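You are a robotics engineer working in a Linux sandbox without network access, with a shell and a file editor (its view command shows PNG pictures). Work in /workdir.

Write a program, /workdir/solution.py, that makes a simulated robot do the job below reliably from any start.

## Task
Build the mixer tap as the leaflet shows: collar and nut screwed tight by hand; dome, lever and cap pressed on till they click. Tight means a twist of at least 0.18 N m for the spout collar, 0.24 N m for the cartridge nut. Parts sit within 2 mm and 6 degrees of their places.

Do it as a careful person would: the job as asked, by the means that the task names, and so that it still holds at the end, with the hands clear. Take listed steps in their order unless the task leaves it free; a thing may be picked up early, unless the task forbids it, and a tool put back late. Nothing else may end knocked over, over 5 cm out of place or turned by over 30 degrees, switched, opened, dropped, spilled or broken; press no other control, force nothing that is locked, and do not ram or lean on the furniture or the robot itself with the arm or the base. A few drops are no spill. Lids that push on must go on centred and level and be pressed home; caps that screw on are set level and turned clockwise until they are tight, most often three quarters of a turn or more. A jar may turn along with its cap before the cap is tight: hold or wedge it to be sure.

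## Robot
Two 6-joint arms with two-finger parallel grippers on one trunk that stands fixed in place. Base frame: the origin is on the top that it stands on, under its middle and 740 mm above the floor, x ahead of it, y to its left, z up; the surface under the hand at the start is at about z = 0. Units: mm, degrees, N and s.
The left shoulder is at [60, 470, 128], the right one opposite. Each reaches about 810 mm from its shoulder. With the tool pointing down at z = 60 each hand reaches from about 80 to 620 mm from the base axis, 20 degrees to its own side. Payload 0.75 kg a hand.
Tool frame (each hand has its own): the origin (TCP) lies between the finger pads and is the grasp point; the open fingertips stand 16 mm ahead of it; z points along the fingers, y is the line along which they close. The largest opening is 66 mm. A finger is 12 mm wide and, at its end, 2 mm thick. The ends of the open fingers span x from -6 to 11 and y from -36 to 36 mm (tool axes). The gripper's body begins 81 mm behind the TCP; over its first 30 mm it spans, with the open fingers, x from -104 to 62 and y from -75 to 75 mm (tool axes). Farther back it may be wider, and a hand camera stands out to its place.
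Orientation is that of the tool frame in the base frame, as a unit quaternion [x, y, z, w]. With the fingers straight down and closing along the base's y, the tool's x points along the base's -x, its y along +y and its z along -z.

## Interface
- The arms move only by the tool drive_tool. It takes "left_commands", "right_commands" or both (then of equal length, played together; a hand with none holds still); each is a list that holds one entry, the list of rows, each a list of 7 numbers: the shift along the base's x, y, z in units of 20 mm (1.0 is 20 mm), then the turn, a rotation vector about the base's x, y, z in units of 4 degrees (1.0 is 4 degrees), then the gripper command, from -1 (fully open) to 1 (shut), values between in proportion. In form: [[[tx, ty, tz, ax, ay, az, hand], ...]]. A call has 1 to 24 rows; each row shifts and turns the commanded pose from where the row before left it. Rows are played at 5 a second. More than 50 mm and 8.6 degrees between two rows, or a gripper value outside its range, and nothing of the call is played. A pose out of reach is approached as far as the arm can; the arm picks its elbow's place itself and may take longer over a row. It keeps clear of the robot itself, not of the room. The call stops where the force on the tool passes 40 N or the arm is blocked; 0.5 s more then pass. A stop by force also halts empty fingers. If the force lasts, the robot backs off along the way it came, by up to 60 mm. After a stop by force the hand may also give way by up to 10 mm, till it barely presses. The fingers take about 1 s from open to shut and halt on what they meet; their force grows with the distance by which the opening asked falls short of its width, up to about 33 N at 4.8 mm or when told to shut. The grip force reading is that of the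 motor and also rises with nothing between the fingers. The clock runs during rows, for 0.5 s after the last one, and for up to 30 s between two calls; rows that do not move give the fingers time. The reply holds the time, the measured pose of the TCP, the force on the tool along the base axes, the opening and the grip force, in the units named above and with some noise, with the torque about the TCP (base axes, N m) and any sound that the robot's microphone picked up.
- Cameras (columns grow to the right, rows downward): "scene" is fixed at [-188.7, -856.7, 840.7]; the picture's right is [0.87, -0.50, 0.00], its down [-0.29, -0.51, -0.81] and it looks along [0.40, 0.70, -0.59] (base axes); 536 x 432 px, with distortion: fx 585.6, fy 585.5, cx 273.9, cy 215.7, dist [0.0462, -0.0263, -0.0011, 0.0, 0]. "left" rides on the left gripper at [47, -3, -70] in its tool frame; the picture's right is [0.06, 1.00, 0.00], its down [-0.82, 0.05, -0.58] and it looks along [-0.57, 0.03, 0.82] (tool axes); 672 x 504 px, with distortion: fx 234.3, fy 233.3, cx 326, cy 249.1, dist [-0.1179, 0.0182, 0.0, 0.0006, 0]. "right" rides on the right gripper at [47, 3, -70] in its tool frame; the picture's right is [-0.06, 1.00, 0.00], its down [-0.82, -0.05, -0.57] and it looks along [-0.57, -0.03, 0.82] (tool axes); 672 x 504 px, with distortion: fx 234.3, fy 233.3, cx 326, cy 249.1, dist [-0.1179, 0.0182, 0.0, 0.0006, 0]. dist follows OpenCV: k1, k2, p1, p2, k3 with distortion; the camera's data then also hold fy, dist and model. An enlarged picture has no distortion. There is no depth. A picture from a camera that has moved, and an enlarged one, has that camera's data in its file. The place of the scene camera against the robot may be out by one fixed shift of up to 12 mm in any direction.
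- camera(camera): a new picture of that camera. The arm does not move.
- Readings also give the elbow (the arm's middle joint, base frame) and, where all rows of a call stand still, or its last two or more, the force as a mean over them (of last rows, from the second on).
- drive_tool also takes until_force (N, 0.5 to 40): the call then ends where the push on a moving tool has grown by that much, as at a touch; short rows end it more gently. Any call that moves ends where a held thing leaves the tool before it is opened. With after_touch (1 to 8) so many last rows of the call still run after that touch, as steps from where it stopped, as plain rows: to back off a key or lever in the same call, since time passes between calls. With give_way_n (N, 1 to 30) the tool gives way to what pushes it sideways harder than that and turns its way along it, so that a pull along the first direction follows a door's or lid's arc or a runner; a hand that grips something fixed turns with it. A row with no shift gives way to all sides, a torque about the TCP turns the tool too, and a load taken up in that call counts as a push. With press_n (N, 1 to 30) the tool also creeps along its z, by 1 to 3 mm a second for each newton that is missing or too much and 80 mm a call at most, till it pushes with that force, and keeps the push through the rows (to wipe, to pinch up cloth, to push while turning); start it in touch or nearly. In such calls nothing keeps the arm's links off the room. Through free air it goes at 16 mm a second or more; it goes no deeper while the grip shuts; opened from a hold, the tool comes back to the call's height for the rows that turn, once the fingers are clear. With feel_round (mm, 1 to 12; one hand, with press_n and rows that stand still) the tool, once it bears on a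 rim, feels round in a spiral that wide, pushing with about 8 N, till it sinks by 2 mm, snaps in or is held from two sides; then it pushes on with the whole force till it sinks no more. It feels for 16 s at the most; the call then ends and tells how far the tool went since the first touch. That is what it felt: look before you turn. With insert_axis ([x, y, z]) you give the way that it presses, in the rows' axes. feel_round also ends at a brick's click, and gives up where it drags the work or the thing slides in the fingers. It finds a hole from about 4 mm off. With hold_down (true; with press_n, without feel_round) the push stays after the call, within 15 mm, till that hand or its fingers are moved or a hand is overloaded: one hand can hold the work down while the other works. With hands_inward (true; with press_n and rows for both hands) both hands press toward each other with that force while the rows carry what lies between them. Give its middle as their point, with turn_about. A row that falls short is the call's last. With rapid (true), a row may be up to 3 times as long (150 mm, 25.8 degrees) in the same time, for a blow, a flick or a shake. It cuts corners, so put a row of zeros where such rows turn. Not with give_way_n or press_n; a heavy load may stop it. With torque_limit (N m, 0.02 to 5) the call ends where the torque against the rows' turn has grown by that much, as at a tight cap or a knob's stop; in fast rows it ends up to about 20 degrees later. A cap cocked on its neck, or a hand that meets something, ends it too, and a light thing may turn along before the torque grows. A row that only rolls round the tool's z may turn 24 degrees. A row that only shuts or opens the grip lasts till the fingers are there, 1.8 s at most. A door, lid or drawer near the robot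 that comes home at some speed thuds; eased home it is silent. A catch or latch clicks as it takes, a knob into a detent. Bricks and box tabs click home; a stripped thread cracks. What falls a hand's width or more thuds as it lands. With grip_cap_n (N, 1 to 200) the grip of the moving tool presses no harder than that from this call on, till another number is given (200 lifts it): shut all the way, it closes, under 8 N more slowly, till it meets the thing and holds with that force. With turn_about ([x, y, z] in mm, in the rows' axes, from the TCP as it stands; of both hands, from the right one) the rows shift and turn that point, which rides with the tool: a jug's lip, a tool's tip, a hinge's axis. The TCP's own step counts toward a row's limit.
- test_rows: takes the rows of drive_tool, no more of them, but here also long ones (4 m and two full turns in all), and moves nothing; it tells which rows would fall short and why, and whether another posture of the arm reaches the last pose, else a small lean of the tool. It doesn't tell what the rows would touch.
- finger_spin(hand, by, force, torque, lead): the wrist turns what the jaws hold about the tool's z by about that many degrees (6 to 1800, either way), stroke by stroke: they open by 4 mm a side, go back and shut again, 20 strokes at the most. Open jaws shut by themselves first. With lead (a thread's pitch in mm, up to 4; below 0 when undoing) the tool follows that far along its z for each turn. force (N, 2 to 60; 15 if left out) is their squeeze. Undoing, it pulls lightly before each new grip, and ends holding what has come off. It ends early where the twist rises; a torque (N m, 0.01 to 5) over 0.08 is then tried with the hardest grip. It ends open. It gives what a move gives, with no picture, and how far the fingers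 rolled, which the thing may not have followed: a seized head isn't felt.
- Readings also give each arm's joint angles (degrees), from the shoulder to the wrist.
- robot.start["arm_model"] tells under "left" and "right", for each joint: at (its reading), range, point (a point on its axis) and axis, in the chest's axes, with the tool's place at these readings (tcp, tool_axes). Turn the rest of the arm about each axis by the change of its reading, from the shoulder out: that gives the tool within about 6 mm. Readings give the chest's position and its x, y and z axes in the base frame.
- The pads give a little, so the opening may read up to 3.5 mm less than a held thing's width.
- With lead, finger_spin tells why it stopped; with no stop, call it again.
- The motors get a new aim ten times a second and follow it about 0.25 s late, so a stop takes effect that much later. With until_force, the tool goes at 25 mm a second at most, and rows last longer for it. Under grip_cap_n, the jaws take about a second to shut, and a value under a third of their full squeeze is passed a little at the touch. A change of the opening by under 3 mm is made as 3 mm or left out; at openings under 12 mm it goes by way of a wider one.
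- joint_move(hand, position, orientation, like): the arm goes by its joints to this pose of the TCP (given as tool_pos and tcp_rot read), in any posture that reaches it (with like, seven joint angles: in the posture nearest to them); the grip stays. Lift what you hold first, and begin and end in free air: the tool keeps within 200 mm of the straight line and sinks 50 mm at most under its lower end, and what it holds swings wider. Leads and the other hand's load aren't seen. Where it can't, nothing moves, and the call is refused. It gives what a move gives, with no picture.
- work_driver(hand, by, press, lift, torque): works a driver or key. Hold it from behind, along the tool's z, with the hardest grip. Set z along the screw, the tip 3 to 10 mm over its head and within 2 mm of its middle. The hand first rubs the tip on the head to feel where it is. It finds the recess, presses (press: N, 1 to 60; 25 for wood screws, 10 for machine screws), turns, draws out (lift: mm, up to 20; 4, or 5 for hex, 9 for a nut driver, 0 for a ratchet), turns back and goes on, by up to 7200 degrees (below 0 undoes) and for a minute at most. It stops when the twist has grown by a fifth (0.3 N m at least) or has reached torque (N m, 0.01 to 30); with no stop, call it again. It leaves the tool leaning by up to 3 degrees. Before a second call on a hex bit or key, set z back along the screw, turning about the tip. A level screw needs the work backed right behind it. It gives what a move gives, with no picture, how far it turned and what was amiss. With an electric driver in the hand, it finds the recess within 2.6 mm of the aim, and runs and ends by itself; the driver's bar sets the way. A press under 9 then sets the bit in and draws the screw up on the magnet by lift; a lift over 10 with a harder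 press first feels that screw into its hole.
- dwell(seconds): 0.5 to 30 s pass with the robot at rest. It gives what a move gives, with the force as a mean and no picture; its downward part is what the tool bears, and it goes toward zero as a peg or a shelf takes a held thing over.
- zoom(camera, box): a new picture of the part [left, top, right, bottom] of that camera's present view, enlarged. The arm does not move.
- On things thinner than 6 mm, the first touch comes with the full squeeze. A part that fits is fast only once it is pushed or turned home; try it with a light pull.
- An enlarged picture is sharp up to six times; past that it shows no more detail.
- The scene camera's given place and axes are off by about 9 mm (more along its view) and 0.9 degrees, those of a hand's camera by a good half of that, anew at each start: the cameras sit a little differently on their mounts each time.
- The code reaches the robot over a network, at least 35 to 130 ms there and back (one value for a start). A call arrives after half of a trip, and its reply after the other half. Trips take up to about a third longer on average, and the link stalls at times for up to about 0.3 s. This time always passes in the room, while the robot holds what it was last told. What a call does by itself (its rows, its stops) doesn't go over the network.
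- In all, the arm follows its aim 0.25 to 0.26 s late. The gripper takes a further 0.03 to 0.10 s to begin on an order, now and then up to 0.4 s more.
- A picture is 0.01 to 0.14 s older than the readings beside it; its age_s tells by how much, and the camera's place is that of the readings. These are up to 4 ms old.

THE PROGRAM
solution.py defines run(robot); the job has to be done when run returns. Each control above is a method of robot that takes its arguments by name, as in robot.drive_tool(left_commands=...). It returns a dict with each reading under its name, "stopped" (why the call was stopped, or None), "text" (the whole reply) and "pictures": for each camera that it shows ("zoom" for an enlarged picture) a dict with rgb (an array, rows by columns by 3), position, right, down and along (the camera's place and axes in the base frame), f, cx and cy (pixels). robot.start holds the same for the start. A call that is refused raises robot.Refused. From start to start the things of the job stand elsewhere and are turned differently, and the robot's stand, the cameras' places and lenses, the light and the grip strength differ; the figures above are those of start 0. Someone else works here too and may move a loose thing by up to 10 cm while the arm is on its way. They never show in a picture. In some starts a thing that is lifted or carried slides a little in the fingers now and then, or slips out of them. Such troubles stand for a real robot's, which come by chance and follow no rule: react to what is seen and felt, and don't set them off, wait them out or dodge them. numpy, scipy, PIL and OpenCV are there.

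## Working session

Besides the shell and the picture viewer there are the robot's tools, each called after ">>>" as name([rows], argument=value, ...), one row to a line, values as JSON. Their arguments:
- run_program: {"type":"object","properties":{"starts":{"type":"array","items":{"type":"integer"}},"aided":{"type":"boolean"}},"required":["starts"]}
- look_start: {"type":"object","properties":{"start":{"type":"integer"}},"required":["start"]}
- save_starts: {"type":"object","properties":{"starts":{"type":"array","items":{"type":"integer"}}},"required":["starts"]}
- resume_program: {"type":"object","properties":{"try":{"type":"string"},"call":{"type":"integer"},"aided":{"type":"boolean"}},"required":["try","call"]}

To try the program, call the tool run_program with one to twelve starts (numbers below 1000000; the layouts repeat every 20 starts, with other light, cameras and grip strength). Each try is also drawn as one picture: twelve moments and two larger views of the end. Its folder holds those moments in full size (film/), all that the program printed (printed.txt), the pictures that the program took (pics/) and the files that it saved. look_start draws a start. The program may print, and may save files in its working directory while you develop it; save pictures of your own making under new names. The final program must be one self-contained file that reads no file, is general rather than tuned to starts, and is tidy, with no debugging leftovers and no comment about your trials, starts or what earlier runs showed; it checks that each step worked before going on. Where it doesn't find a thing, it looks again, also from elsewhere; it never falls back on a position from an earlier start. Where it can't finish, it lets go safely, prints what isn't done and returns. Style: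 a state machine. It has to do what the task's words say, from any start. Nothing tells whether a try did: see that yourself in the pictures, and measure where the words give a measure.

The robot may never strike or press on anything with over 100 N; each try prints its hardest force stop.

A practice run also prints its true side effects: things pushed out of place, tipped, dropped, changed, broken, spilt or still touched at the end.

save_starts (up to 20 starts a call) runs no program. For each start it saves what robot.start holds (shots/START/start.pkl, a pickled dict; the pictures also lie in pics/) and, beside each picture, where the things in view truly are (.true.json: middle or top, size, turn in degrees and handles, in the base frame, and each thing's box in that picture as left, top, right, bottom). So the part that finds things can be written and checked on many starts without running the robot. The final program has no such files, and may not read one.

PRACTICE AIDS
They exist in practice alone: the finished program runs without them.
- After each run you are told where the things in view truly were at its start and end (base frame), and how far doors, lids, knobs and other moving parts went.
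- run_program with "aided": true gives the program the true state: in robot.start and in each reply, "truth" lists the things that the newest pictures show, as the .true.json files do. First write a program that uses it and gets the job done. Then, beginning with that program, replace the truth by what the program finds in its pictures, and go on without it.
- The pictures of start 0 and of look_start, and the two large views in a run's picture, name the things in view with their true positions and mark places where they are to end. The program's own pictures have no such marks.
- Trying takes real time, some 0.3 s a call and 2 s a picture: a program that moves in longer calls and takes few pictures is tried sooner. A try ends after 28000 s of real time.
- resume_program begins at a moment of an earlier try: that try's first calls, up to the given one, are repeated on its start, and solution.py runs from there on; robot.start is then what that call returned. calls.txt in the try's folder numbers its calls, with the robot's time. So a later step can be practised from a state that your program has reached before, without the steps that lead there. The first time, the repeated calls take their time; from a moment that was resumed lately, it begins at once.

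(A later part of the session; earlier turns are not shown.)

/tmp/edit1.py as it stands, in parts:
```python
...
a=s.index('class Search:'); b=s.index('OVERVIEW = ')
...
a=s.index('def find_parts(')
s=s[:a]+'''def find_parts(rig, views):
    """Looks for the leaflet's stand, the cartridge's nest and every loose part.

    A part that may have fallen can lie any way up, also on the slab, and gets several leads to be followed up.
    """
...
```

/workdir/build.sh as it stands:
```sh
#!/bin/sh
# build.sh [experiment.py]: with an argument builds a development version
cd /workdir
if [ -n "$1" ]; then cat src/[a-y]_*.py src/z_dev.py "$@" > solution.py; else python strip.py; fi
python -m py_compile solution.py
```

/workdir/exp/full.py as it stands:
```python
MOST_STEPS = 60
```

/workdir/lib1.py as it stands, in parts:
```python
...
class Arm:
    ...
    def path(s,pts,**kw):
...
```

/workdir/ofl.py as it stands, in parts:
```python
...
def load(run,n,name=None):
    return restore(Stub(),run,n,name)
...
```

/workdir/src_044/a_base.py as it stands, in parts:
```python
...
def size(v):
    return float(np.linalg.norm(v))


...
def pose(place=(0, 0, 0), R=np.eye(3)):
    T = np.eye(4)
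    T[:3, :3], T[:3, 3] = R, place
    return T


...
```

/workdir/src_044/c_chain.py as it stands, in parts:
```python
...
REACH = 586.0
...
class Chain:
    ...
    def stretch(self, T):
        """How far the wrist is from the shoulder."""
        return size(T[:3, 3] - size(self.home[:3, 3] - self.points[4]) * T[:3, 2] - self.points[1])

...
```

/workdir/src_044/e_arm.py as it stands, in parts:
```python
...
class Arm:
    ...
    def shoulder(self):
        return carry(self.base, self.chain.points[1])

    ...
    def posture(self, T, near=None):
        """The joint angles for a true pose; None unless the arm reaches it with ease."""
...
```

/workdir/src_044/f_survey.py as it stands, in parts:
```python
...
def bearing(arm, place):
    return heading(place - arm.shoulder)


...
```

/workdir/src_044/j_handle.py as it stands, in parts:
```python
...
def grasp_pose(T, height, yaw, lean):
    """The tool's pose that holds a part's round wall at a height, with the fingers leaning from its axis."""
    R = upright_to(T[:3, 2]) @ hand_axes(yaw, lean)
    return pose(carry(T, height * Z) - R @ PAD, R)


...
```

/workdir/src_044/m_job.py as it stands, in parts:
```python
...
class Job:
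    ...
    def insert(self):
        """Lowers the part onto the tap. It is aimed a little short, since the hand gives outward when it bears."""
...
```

>>> run_program(starts=[1000,1001,1002,1003,1004,1005,1006,1007,1008,1009,1010,1011], aided=false)

```text
start 1000: the program ran to its end; ended at 1120 s after 611 calls; force stops 0; side effects: none; picture: runs/044_start1000/film.png
truly, at the start (base frame, mm): slide ring middle [470.0, 255.0, 27.0], turned 180.0 degrees; tap spout middle [416.0, 155.0, 52.0], turned -90.0 degrees; slide ring middle [380.0, 255.0, 27.0], turned 180.0 degrees; tap cartridge middle [479.0, -133.0, 54.0], turned 5.0 degrees; spout collar middle [261.0, 224.0, 19.0], turned 115.0 degrees; cartridge nut middle [420.0, -175.0, 23.0], turned -90.0 degrees; dome cover middle [488.0, -208.0, 22.0], turned -101.0 degrees; tap lever middle [447.0, -275.0, 32.0], turned -90.0 degrees; lever cap middle [330.0, -265.0, 26.0], turned -90.0 degrees; tap body middle [370.0, -15.0, 87.0], turned -90.0 degrees; tap parts board middle [370.0, -15.0, 31.0], turned -90.0 degrees; mixer tap leaflet middle [672.0, -90.0, 133.0], turned -93.0 degrees
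truly, at the end (base frame, mm): slide ring middle [368.0, -16.0, 93.0], turned 106.0 degrees; tap spout middle [293.0, -15.0, 136.0], turned -91.0 degrees; slide ring middle [367.0, -16.0, 146.0], turned 67.0 degrees; tap cartridge middle [367.0, -16.0, 157.0], turned -91.0 degrees; spout collar middle [368.0, -15.0, 156.0], turned 45.0 degrees; cartridge nut middle [368.0, -15.0, 164.0], turned -45.0 degrees; dome cover middle [368.0, -15.0, 173.0], turned -89.0 degrees; tap lever middle [325.0, -15.0, 204.0], turned -91.0 degrees; lever cap middle [367.0, -16.0, 212.0], turned -54.0 degrees; tap body middle [368.0, -15.0, 87.0], turned -91.0 degrees; tap parts board middle [370.0, -15.0, 31.0], turned -90.0 degrees; orange t-shirt middle [672.0, -434.0, 44.0], its own corners (two of the hem, then the upper outer ends) [[680.0, -527.0, 3.0], [654.0, -423.0, 2.0], [801.0, -514.0, 12.0], [613.0, -502.0, 1.0]], the middle of its top edge [704.0, -323.0, 5.0], 12% lying open
spout, insert: the hand does not settle over the tap
The tap is built.

start 1001: the program ran to its end; ended at 1575 s after 774 calls; force stops 0; side effects: none; picture: runs/044_start1001/film.png
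truly, at the start (base frame, mm): slide ring middle [470.0, 255.0, 27.0], turned 180.0 degrees; tap spout middle [416.0, 155.0, 52.0], turned -90.0 degrees; slide ring middle [380.0, 255.0, 27.0], turned 180.0 degrees; tap cartridge middle [495.0, -1.0, 54.0], turned -107.0 degrees; spout collar middle [275.0, 241.0, 19.0], turned 136.0 degrees; cartridge nut middle [513.0, -136.0, 23.0], turned -76.0 degrees; dome cover middle [520.0, -211.0, 22.0], turned 83.0 degrees; tap lever middle [447.0, -275.0, 32.0], turned -90.0 degrees; lever cap middle [330.0, -265.0, 26.0], turned -90.0 degrees; tap body middle [370.0, -15.0, 87.0], turned -90.0 degrees; tap parts board middle [370.0, -15.0, 31.0], turned -90.0 degrees; mixer tap leaflet middle [684.0, 42.0, 133.0], turned -86.0 degrees
truly, at the end (base frame, mm): slide ring middle [370.0, -13.0, 93.0], turned 176.0 degrees; tap spout middle [295.0, -13.0, 136.0], turned -90.0 degrees; slide ring middle [369.0, -13.0, 146.0], turned 180.0 degrees; tap cartridge middle [370.0, -14.0, 157.0], turned -90.0 degrees; spout collar middle [370.0, -13.0, 156.0], turned 166.0 degrees; cartridge nut middle [370.0, -13.0, 164.0], turned -78.0 degrees; dome cover middle [370.0, -13.0, 173.0], turned 91.0 degrees; tap lever middle [328.0, -13.0, 204.0], turned -91.0 degrees; lever cap middle [370.0, -14.0, 212.0], turned -113.0 degrees; tap body middle [370.0, -13.0, 87.0], turned -91.0 degrees; tap parts board middle [370.0, -15.0, 31.0], turned -90.0 degrees; orange t-shirt middle [672.0, -434.0, 44.0], its own corners (two of the hem, then the upper outer ends) [[680.0, -527.0, 3.0], [654.0, -423.0, 2.0], [801.0, -514.0, 12.0], [613.0, -502.0, 1.0]], the middle of its top edge [704.0, -323.0, 5.0], 12% lying open
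spout, grasp: the left arm stopped: stopped in row 10 (left hand): the held thing left the tool; the commanded pose is now the measured one
spout, locate: it is not here
spout, bring: the left arm stopped: stopped in row 8 (left hand): the held thing left the tool; the commanded pose is now the measured one
upper slide ring, examine: this one is the collar
The tap is built.

start 1002: the program ran to its end; ended at 1111 s after 609 calls; force stops 0; side effects: none; picture: runs/044_start1002/film.png
truly, at the start (base frame, mm): slide ring middle [470.0, 255.0, 27.0], turned 180.0 degrees; tap spout middle [416.0, 155.0, 52.0], turned -90.0 degrees; slide ring middle [380.0, 255.0, 27.0], turned 180.0 degrees; tap cartridge middle [521.0, 68.0, 54.0], turned 40.0 degrees; spout collar middle [205.0, 202.0, 17.0], turned -40.0 degrees; cartridge nut middle [420.0, -211.0, 23.0], turned 131.0 degrees; dome cover middle [528.0, -195.0, 22.0], turned -160.0 degrees; tap lever middle [447.0, -275.0, 32.0], turned -90.0 degrees; lever cap middle [330.0, -265.0, 26.0], turned -90.0 degrees; tap body middle [370.0, -15.0, 87.0], turned -90.0 degrees; tap parts board middle [370.0, -15.0, 31.0], turned -90.0 degrees; mixer tap leaflet middle [690.0, -10.0, 133.0], turned -88.0 degrees
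truly, at the end (base frame, mm): slide ring middle [370.0, -14.0, 93.0], turned 108.0 degrees; tap spout middle [296.0, -13.0, 136.0], turned -91.0 degrees; slide ring middle [369.0, -14.0, 146.0], turned 67.0 degrees; tap cartridge middle [369.0, -14.0, 157.0], turned -94.0 degrees; spout collar middle [370.0, -14.0, 156.0], turned 86.0 degrees; cartridge nut middle [370.0, -14.0, 164.0], turned 101.0 degrees; dome cover middle [370.0, -14.0, 173.0], turned -155.0 degrees; tap lever middle [328.0, -12.0, 204.0], turned -94.0 degrees; lever cap middle [369.0, -14.0, 212.0], turned -133.0 degrees; tap body middle [370.0, -14.0, 87.0], turned -91.0 degrees; tap parts board middle [370.0, -15.0, 31.0], turned -90.0 degrees; orange t-shirt middle [672.0, -434.0, 44.0], its own corners (two of the hem, then the upper outer ends) [[680.0, -527.0, 3.0], [654.0, -423.0, 2.0], [801.0, -514.0, 12.0], [613.0, -502.0, 1.0]], the middle of its top edge [704.0, -323.0, 5.0], 12% lying open
The tap is built.

start 1003: the program ran to its end; ended at 1341 s after 716 calls; force stops 0; side effects: none; picture: runs/044_start1003/film.png
truly, at the start (base frame, mm): slide ring middle [470.0, 205.0, 27.0], turned 180.0 degrees; tap spout middle [416.0, 105.0, 52.0], turned -90.0 degrees; slide ring middle [380.0, 205.0, 27.0], turned 180.0 degrees; tap cartridge middle [516.0, -16.0, 54.0], turned 54.0 degrees; spout collar middle [260.0, 177.0, 19.0], turned -70.0 degrees; cartridge nut middle [420.0, -225.0, 23.0], turned -90.0 degrees; dome cover middle [535.0, -211.0, 21.0], turned 164.0 degrees; tap lever middle [447.0, -325.0, 32.0], turned -90.0 degrees; lever cap middle [330.0, -315.0, 26.0], turned -90.0 degrees; tap body middle [370.0, -65.0, 87.0], turned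 -90.0 degrees; tap parts board middle [370.0, -65.0, 31.0], turned -90.0 degrees; mixer tap leaflet middle [680.0, -92.0, 133.0], turned -91.0 degrees
truly, at the end (base frame, mm): slide ring middle [368.0, -65.0, 93.0], turned 96.0 degrees; tap spout middle [293.0, -64.0, 136.0], turned -91.0 degrees; slide ring middle [367.0, -65.0, 146.0], turned 63.0 degrees; tap cartridge middle [367.0, -65.0, 157.0], turned -91.0 degrees; spout collar middle [367.0, -65.0, 156.0], turned -90.0 degrees; dome cover middle [367.0, -65.0, 173.0], turned -141.0 degrees; tap lever middle [325.0, -63.0, 204.0], turned -92.0 degrees; lever cap middle [367.0, -65.0, 212.0], turned -91.0 degrees; tap body middle [367.0, -65.0, 87.0], turned -91.0 degrees; tap parts board middle [370.0, -65.0, 31.0], turned -90.0 degrees; orange t-shirt middle [672.0, -484.0, 44.0], its own corners (two of the hem, then the upper outer ends) [[680.0, -577.0, 3.0], [654.0, -473.0, 2.0], [801.0, -564.0, 12.0], [613.0, -552.0, 1.0]], the middle of its top edge [704.0, -373.0, 5.0], 12% lying open
upper slide ring, examine: this one is the collar
lever, bring: the right arm stopped: stopped in row 10 (right hand): the held thing left the tool; the commanded pose is now the measured one
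The tap is built.

start 1004: the program ran to its end; ended at 1229 s after 669 calls; force stops 0; side effects: none; picture: runs/044_start1004/film.png
truly, at the start (base frame, mm): slide ring middle [470.0, 255.0, 27.0], turned 180.0 degrees; tap spout middle [416.0, 155.0, 52.0], turned -90.0 degrees; slide ring middle [380.0, 255.0, 27.0], turned 180.0 degrees; tap cartridge middle [340.0, -175.0, 56.0], turned -90.0 degrees; spout collar middle [195.0, 209.0, 15.0], turned -99.0 degrees; cartridge nut middle [420.0, -175.0, 23.0], turned -90.0 degrees; dome cover middle [512.0, -4.0, 22.0], turned 78.0 degrees; tap lever middle [447.0, -275.0, 32.0], turned -90.0 degrees; lever cap middle [330.0, -265.0, 26.0], turned -90.0 degrees; tap body middle [370.0, -15.0, 87.0], turned -90.0 degrees; tap parts board middle [370.0, -15.0, 31.0], turned -90.0 degrees; mixer tap leaflet middle [658.0, 11.0, 133.0], turned -89.0 degrees
truly, at the end (base frame, mm): slide ring middle [369.0, -15.0, 93.0], turned 108.0 degrees; tap spout middle [295.0, -13.0, 136.0], turned -92.0 degrees; slide ring middle [369.0, -15.0, 146.0], turned 65.0 degrees; tap cartridge middle [369.0, -16.0, 157.0], turned -92.0 degrees; spout collar middle [369.0, -15.0, 156.0], turned 8.0 degrees; cartridge nut middle [369.0, -15.0, 164.0], turned -116.0 degrees; dome cover middle [369.0, -15.0, 173.0], turned 40.0 degrees; tap lever middle [327.0, -14.0, 204.0], turned -92.0 degrees; lever cap middle [369.0, -16.0, 212.0], turned -21.0 degrees; tap body middle [369.0, -15.0, 87.0], turned -91.0 degrees; tap parts board middle [370.0, -15.0, 31.0], turned -90.0 degrees; orange t-shirt middle [672.0, -434.0, 44.0], its own corners (two of the hem, then the upper outer ends) [[680.0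, -527.0, 3.0], [654.0, -423.0, 2.0], [801.0, -514.0, 12.0], [613.0, -502.0, 1.0]], the middle of its top edge [704.0, -323.0, 5.0], 12% lying open
nut, grasp: the fingers did not close on it
nut, examine: it is not where it was seen
The tap is built.

start 1005: the program ran to its end; ended at 1113 s after 624 calls; force stops 0; side effects: none; picture: runs/044_start1005/film.png
truly, at the start (base frame, mm): slide ring middle [470.0, 205.0, 27.0], turned 180.0 degrees; tap spout middle [416.0, 105.0, 52.0], turned -90.0 degrees; slide ring middle [380.0, 205.0, 27.0], turned 180.0 degrees; tap cartridge middle [596.0, -263.0, 17.0], turned 91.0 degrees; spout collar middle [170.0, 71.0, 7.0], turned -57.0 degrees; cartridge nut middle [510.0, -129.0, 23.0], turned -177.0 degrees; dome cover middle [399.0, -193.0, 22.0], turned -83.0 degrees; tap lever middle [447.0, -325.0, 32.0], turned -90.0 degrees; lever cap middle [330.0, -315.0, 26.0], turned -90.0 degrees; tap body middle [370.0, -65.0, 87.0], turned -90.0 degrees; tap parts board middle [370.0, -65.0, 31.0], turned -90.0 degrees; mixer tap leaflet middle [694.0, 30.0, 133.0], turned -96.0 degrees
truly, at the end (base frame, mm): slide ring middle [368.0, -65.0, 93.0], turned 93.0 degrees; tap spout middle [293.0, -62.0, 136.0], turned -92.0 degrees; slide ring middle [367.0, -64.0, 146.0], turned 82.0 degrees; tap cartridge middle [367.0, -64.0, 157.0], turned -91.0 degrees; spout collar middle [368.0, -64.0, 156.0], turned -121.0 degrees; cartridge nut middle [368.0, -64.0, 164.0], turned -167.0 degrees; dome cover middle [368.0, -64.0, 173.0], turned -79.0 degrees; tap lever middle [325.0, -63.0, 204.0], turned -92.0 degrees; lever cap middle [367.0, -64.0, 212.0], turned -92.0 degrees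; tap body middle [368.0, -64.0, 87.0], turned -91.0 degrees; tap parts board middle [370.0, -65.0, 31.0], turned -90.0 degrees
The tap is built.

start 1006: the program ran to its end; ended at 1091 s after 600 calls; force stops 0; side effects: none; picture: runs/044_start1006/film.png
truly, at the start (base frame, mm): slide ring middle [470.0, 255.0, 27.0], turned 180.0 degrees; tap spout middle [416.0, 155.0, 52.0], turned -90.0 degrees; slide ring middle [380.0, 255.0, 27.0], turned 180.0 degrees; tap cartridge middle [340.0, -175.0, 56.0], turned -90.0 degrees; spout collar middle [199.0, 218.0, 15.0], turned 134.0 degrees; cartridge nut middle [523.0, -108.0, 23.0], turned -40.0 degrees; dome cover middle [432.0, -190.0, 22.0], turned 135.0 degrees; tap lever middle [447.0, -275.0, 32.0], turned -90.0 degrees; lever cap middle [330.0, -265.0, 26.0], turned -90.0 degrees; tap body middle [370.0, -15.0, 87.0], turned -90.0 degrees; tap parts board middle [370.0, -15.0, 31.0], turned -90.0 degrees; mixer tap leaflet middle [670.0, 0.0, 133.0], turned -89.0 degrees
truly, at the end (base frame, mm): slide ring middle [371.0, -12.0, 93.0], turned 108.0 degrees; tap spout middle [296.0, -13.0, 136.0], turned -90.0 degrees; slide ring middle [370.0, -12.0, 146.0], turned 68.0 degrees; tap cartridge middle [370.0, -12.0, 157.0], turned -91.0 degrees; spout collar middle [370.0, -12.0, 156.0], turned -117.0 degrees; cartridge nut middle [370.0, -12.0, 164.0], turned -46.0 degrees; dome cover middle [370.0, -12.0, 173.0], turned 156.0 degrees; tap lever middle [328.0, -12.0, 204.0], turned -91.0 degrees; lever cap middle [370.0, -12.0, 212.0], turned -9.0 degrees; tap body middle [370.0, -12.0, 87.0], turned -90.0 degrees; tap parts board middle [370.0, -15.0, 31.0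], turned -90.0 degrees; orange t-shirt middle [672.0, -434.0, 44.0], its own corners (two of the hem, then the upper outer ends) [[680.0, -527.0, 3.0], [654.0, -423.0, 2.0], [801.0, -514.0, 12.0], [613.0, -502.0, 1.0]], the middle of its top edge [704.0, -323.0, 5.0], 12% lying open
The tap is built.

start 1007: the program ran to its end; ended at 1529 s after 828 calls; force stops 0; side effects: none; picture: runs/044_start1007/film.png
truly, at the start (base frame, mm): slide ring middle [470.0, 255.0, 27.0], turned 180.0 degrees; tap spout middle [416.0, 155.0, 52.0], turned -90.0 degrees; slide ring middle [380.0, 255.0, 27.0], turned 180.0 degrees; tap cartridge middle [585.0, -49.0, 35.0], turned 137.0 degrees; spout collar middle [212.0, 221.0, 19.0], turned 177.0 degrees; cartridge nut middle [391.0, -165.0, 23.0], turned 39.0 degrees; dome cover middle [535.0, -162.0, 21.0], turned -111.0 degrees; tap lever middle [447.0, -275.0, 32.0], turned -90.0 degrees; lever cap middle [330.0, -265.0, 26.0], turned -90.0 degrees; tap body middle [370.0, -15.0, 87.0], turned -90.0 degrees; tap parts board middle [370.0, -15.0, 31.0], turned -90.0 degrees; mixer tap leaflet middle [693.0, -27.0, 133.0], turned -89.0 degrees
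truly, at the end (base frame, mm): slide ring middle [382.0, 10.0, 93.0], turned 108.0 degrees; tap spout middle [308.0, 11.0, 136.0], turned -91.0 degrees; slide ring middle [381.0, 10.0, 146.0], turned 89.0 degrees; spout collar middle [382.0, 10.0, 156.0], turned 120.0 degrees; dome cover middle [382.0, 10.0, 173.0], turned -94.0 degrees; tap lever middle [340.0, 10.0, 204.0], turned -91.0 degrees; lever cap middle [382.0, 10.0, 212.0], turned -8.0 degrees; tap body middle [382.0, 10.0, 87.0], turned -91.0 degrees; tap parts board middle [370.0, -15.0, 31.0], turned -90.0 degrees; orange t-shirt middle [672.0, -434.0, 44.0], its own corners (two of the hem, then the upper outer ends) [[680.0, -527.0, 3.0], [654.0, -423.0, 2.0], [801.0, -514.0, 12.0], [613.0, -502.0, 1.0]], the middle of its top edge [704.0, -323.0, 5.0], 12% lying open
nut, insert: it has caught at the rim
dome, grasp: it no longer lies as it did
dome, examine: it is not where it was seen
The tap is built.

start 1008: the program ran to its end; ended at 1292 s after 682 calls; force stops 0; side effects: none; picture: runs/044_start1008/film.png
truly, at the start (base frame, mm): slide ring middle [470.0, 255.0, 27.0], turned 180.0 degrees; tap spout middle [416.0, 155.0, 52.0], turned -90.0 degrees; slide ring middle [380.0, 255.0, 27.0], turned 180.0 degrees; tap cartridge middle [551.0, 23.0, 17.0], turned 5.0 degrees; spout collar middle [187.0, 201.0, 13.0], turned 60.0 degrees; cartridge nut middle [383.0, -160.0, 23.0], turned 69.0 degrees; dome cover middle [524.0, -124.0, 22.0], turned -78.0 degrees; tap lever middle [447.0, -275.0, 32.0], turned -90.0 degrees; lever cap middle [330.0, -265.0, 26.0], turned -90.0 degrees; tap body middle [370.0, -15.0, 87.0], turned -90.0 degrees; tap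 parts board middle [370.0, -15.0, 31.0], turned -90.0 degrees; mixer tap leaflet middle [690.0, -15.0, 133.0], turned -90.0 degrees
truly, at the end (base frame, mm): slide ring middle [369.0, -16.0, 93.0], turned 110.0 degrees; tap spout middle [294.0, -13.0, 136.0], turned -92.0 degrees; slide ring middle [367.0, -16.0, 146.0], turned 54.0 degrees; tap cartridge middle [367.0, -16.0, 157.0], turned -92.0 degrees; spout collar middle [368.0, -16.0, 156.0], turned 167.0 degrees; cartridge nut middle [368.0, -16.0, 164.0], turned 146.0 degrees; dome cover middle [368.0, -16.0, 173.0], turned -51.0 degrees; tap lever middle [325.0, -15.0, 204.0], turned -91.0 degrees; lever cap middle [367.0, -16.0, 212.0], turned -82.0 degrees; tap body middle [368.0, -16.0, 87.0], turned -91.0 degrees; tap parts board middle [370.0, -15.0, 31.0], turned -90.0 degrees; orange t-shirt middle [672.0, -434.0, 44.0], its own corners (two of the hem, then the upper outer ends) [[680.0, -527.0, 3.0], [654.0, -423.0, 2.0], [801.0, -514.0, 12.0], [613.0, -502.0, 1.0]], the middle of its top edge [704.0, -323.0, 5.0], 12% lying open
nut, grasp: it no longer lies as it did
nut, examine: it is not where it was seen
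The tap is built.

start 1009: the program ran to its end; ended at 1098 s after 614 calls; force stops 0; side effects: none; picture: runs/044_start1009/film.png
truly, at the start (base frame, mm): slide ring middle [470.0, 255.0, 27.0], turned 180.0 degrees; tap spout middle [416.0, 155.0, 52.0], turned -90.0 degrees; slide ring middle [380.0, 255.0, 27.0], turned 180.0 degrees; tap cartridge middle [416.0, -213.0, 54.0], turned 84.0 degrees; spout collar middle [199.0, 205.0, 15.0], turned -14.0 degrees; cartridge nut middle [519.0, -67.0, 23.0], turned -35.0 degrees; dome cover middle [485.0, -207.0, 22.0], turned 47.0 degrees; tap lever middle [447.0, -275.0, 32.0], turned -90.0 degrees; lever cap middle [330.0, -265.0, 26.0], turned -90.0 degrees; tap body middle [370.0, -15.0, 87.0], turned -90.0 degrees; tap parts board middle [370.0, -15.0, 31.0], turned -90.0 degrees; mixer tap leaflet middle [682.0, -1.0, 133.0], turned -93.0 degrees
truly, at the end (base frame, mm): slide ring middle [370.0, -14.0, 93.0], turned 116.0 degrees; tap spout middle [295.0, -14.0, 136.0], turned -90.0 degrees; slide ring middle [369.0, -14.0, 146.0], turned 69.0 degrees; tap cartridge middle [369.0, -14.0, 157.0], turned -92.0 degrees; spout collar middle [369.0, -14.0, 156.0], turned 90.0 degrees; cartridge nut middle [369.0, -14.0, 164.0], turned -26.0 degrees; dome cover middle [369.0, -14.0, 173.0], turned 109.0 degrees; tap lever middle [327.0, -13.0, 204.0], turned -92.0 degrees; lever cap middle [369.0, -14.0, 212.0], turned -22.0 degrees; tap body middle [369.0, -14.0, 87.0], turned -90.0 degrees; tap parts board middle [370.0, -15.0, 31.0], turned -90.0 degrees; orange t-shirt middle [672.0, -434.0, 44.0], its own corners (two of the hem, then the upper outer ends) [[680.0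, -527.0, 3.0], [654.0, -423.0, 2.0], [801.0, -514.0, 12.0], [613.0, -502.0, 1.0]], the middle of its top edge [704.0, -323.0, 5.0], 12% lying open
lower slide ring, insert: it has caught at the rim
The tap is built.

start 1010: the program ran to its end; ended at 1091 s after 600 calls; force stops 0; side effects: none; picture: runs/044_start1010/film.png
truly, at the start (base frame, mm): slide ring middle [470.0, 255.0, 27.0], turned 180.0 degrees; tap spout middle [416.0, 155.0, 52.0], turned -90.0 degrees; slide ring middle [380.0, 255.0, 27.0], turned 180.0 degrees; tap cartridge middle [340.0, -175.0, 56.0], turned -90.0 degrees; spout collar middle [222.0, 200.0, 19.0], turned -28.0 degrees; cartridge nut middle [527.0, -126.0, 23.0], turned -16.0 degrees; dome cover middle [509.0, -17.0, 22.0], turned -90.0 degrees; tap lever middle [447.0, -275.0, 32.0], turned -90.0 degrees; lever cap middle [330.0, -265.0, 26.0], turned -90.0 degrees; tap body middle [370.0, -15.0, 87.0], turned -90.0 degrees; tap parts board middle [370.0, -15.0, 31.0], turned -90.0 degrees; mixer tap leaflet middle [678.0, 34.0, 133.0], turned -93.0 degrees
truly, at the end (base frame, mm): slide ring middle [370.0, -14.0, 93.0], turned 105.0 degrees; tap spout middle [296.0, -14.0, 136.0], turned -91.0 degrees; slide ring middle [369.0, -15.0, 146.0], turned 66.0 degrees; tap cartridge middle [370.0, -15.0, 157.0], turned -91.0 degrees; spout collar middle [370.0, -14.0, 156.0], turned -91.0 degrees; cartridge nut middle [370.0, -14.0, 164.0], turned -4.0 degrees; dome cover middle [370.0, -14.0, 173.0], turned -55.0 degrees; tap lever middle [328.0, -14.0, 204.0], turned -90.0 degrees; lever cap middle [370.0, -15.0, 212.0], turned -21.0 degrees; tap body middle [370.0, -14.0, 87.0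], turned -91.0 degrees; tap parts board middle [370.0, -15.0, 31.0], turned -90.0 degrees; orange t-shirt middle [672.0, -434.0, 44.0], its own corners (two of the hem, then the upper outer ends) [[680.0, -527.0, 3.0], [654.0, -423.0, 2.0], [801.0, -514.0, 12.0], [613.0, -502.0, 1.0]], the middle of its top edge [704.0, -323.0, 5.0], 12% lying open
The tap is built.

start 1011: the program ran to its end; ended at 1244 s after 686 calls; force stops 0; side effects: none; picture: runs/044_start1011/film.png
truly, at the start (base frame, mm): slide ring middle [470.0, 255.0, 27.0], turned 180.0 degrees; tap spout middle [416.0, 155.0, 52.0], turned -90.0 degrees; slide ring middle [380.0, 255.0, 27.0], turned 180.0 degrees; tap cartridge middle [340.0, -175.0, 56.0], turned -90.0 degrees; spout collar middle [285.0, 258.0, 19.0], turned 78.0 degrees; cartridge nut middle [469.0, -146.0, 23.0], turned 95.0 degrees; dome cover middle [525.0, -44.0, 22.0], turned 72.0 degrees; tap lever middle [601.0, -277.0, 11.0], turned 104.0 degrees; lever cap middle [330.0, -265.0, 26.0], turned -90.0 degrees; tap body middle [370.0, -15.0, 87.0], turned -90.0 degrees; tap parts board middle [370.0, -15.0, 31.0], turned -90.0 degrees; mixer tap leaflet middle [687.0, -1.0, 133.0], turned -88.0 degrees
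truly, at the end (base frame, mm): slide ring middle [369.0, -17.0, 93.0], turned 176.0 degrees; tap spout middle [294.0, -16.0, 136.0], turned -91.0 degrees; slide ring middle [368.0, -17.0, 146.0], turned -161.0 degrees; tap cartridge middle [368.0, -18.0, 157.0], turned -92.0 degrees; spout collar middle [368.0, -18.0, 156.0], turned 120.0 degrees; dome cover middle [368.0, -18.0, 173.0], turned 88.0 degrees; tap lever middle [326.0, -16.0, 204.0], turned -92.0 degrees; lever cap middle [368.0, -18.0, 212.0], turned -23.0 degrees; tap body middle [368.0, -18.0, 87.0], turned -91.0 degrees; tap parts board middle [370.0, -15.0, 31.0], turned -90.0 degrees; orange t-shirt middle [672.0, -434.0, 44.0], its own corners (two of the hem, then the upper outer ends) [[680.0, -527.0, 3.0], [654.0, -423.0, 2.0], [801.0, -514.0, 12.0], [613.0, -502.0, 1.0]], the middle of its top edge [704.0, -323.0, 5.0], 12% lying open
lever, grasp: the right arm stopped: stopped in row 14 (right hand): the held thing left the tool; the commanded pose is now the measured one
The tap is built.
```

View /workdir/runs/044_start1007/film.png

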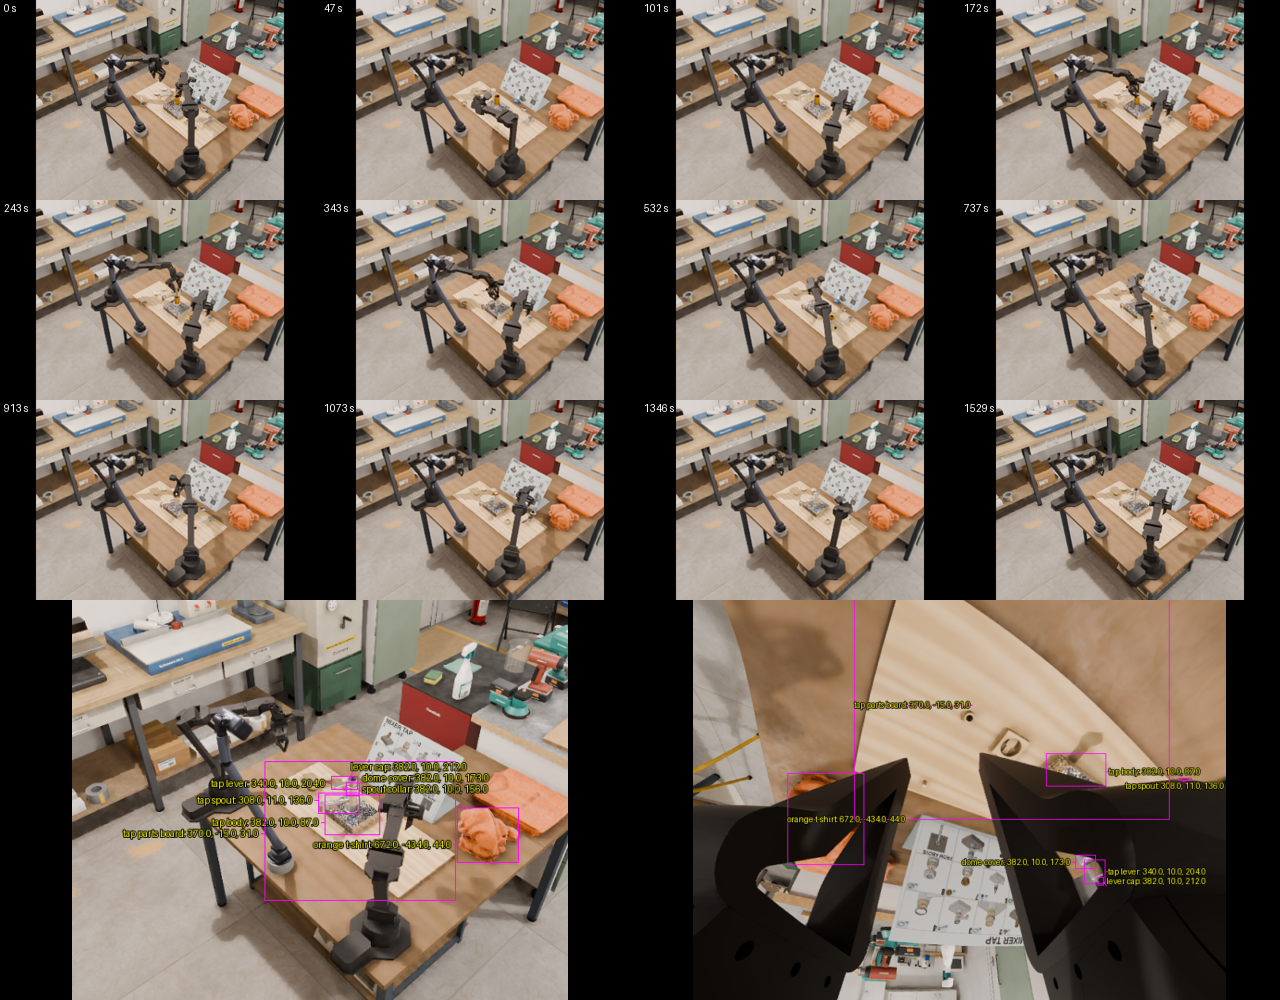

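```bash
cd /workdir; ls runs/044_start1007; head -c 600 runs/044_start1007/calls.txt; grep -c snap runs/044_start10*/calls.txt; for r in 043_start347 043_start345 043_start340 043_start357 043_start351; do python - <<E
import sys; sys.path.insert(0,'/workdir')
from ofl import *
ck=pickle.load(open('runs/$r/ck.pkl','rb')); k=[k for k in ck if k[1]=='screw'][0]
job,st=load('$r',*k)
print('$r',[(a.hand,a.shoulder.round(),round(size(a.shoulder[:2]))) for a in job.rig.arms], job.arm.hand, [round(a.stretch(a.posture(grasp_pose(pose(157*Z),19,bearing(a,np.zeros(3))+s,22)))) if a.posture(grasp_pose(pose(157*Z),19,bearing(a,np.zeros(3))+s,22)) is not None else None for a in job.rig.arms for s in (-58,0,58)], REACH)
E
done
```

```text
calls.txt
film
film.png
pics
printed.txt
solution.py
1 0.8 s joint_move
2 3.5 s drive_tool
3 4.4 s joint_move
4 9.1 s drive_tool
5 9.2 s camera
6 13.1 s drive_tool
7 13.2 s camera
8 18.8 s drive_tool
9 19.7 s drive_tool
10 19.8 s camera
11 24.1 s drive_tool
12 24.2 s camera
13 29.8 s drive_tool
14 31.4 s drive_tool
15 31.6 s camera
16 34.2 s drive_tool
17 34.3 s camera
18 38.2 s drive_tool
19 41.7 s drive_tool
20 41.8 s camera
21 47.4 s drive_tool
22 48.4 s drive_tool
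23 48.5 s camera
24 55.6 s drive_tool
25 61.0 s drive_tool
26 61.1 s camera
27 65.9 s drive_tool
28 66.0 s camera
29 68.7 s drive_tool
30 68.8 s camera
31 73.7 s drive_tool
32 73.8runs/044_start1000/calls.txt:0
runs/044_start1001/calls.txt:0
runs/044_start1002/calls.txt:0
runs/044_start1003/calls.txt:0
runs/044_start1004/calls.txt:0
runs/044_start1005/calls.txt:0
runs/044_start1006/calls.txt:0
runs/044_start1007/calls.txt:0
runs/044_start1008/calls.txt:0
runs/044_start1009/calls.txt:0
runs/044_start1010/calls.txt:0
runs/044_start1011/calls.txt:0
043_start347 [('left', array([-311.,  483.,  128.]), 575), ('right', array([-307., -453.,  129.]), 547)] left [None, 555, None, 567, 532, 567] 586.0
043_start345 [('left', array([-315.,  533.,  130.]), 619), ('right', array([-309., -408.,  128.]), 512)] right [None, None, None, 535, 500, 535] 586.0
043_start340 [('left', array([-305.,  484.,  130.]), 572), ('right', array([-316., -454.,  128.]), 553)] left [None, 553, None, 572, 536, 572] 586.0
043_start357 [('left', array([-306.,  534.,  130.]), 616), ('right', array([-310., -403.,  127.]), 509)] right [None, None, None, 532, 497, 532] 586.0
043_start351 [('left', array([-308.,  487.,  128.]), 576), ('right', array([-311., -454.,  129.]), 550)] left [None, 556, None, 569, 533, 569] 586.0
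```

```bash
cd /workdir; echo "MOST_STEPS = 80" > exp/full.py; ./build.sh exp/full.py; rm -rf runs/038_*/pics runs/044_*/pics
```

```text
(no output)
```

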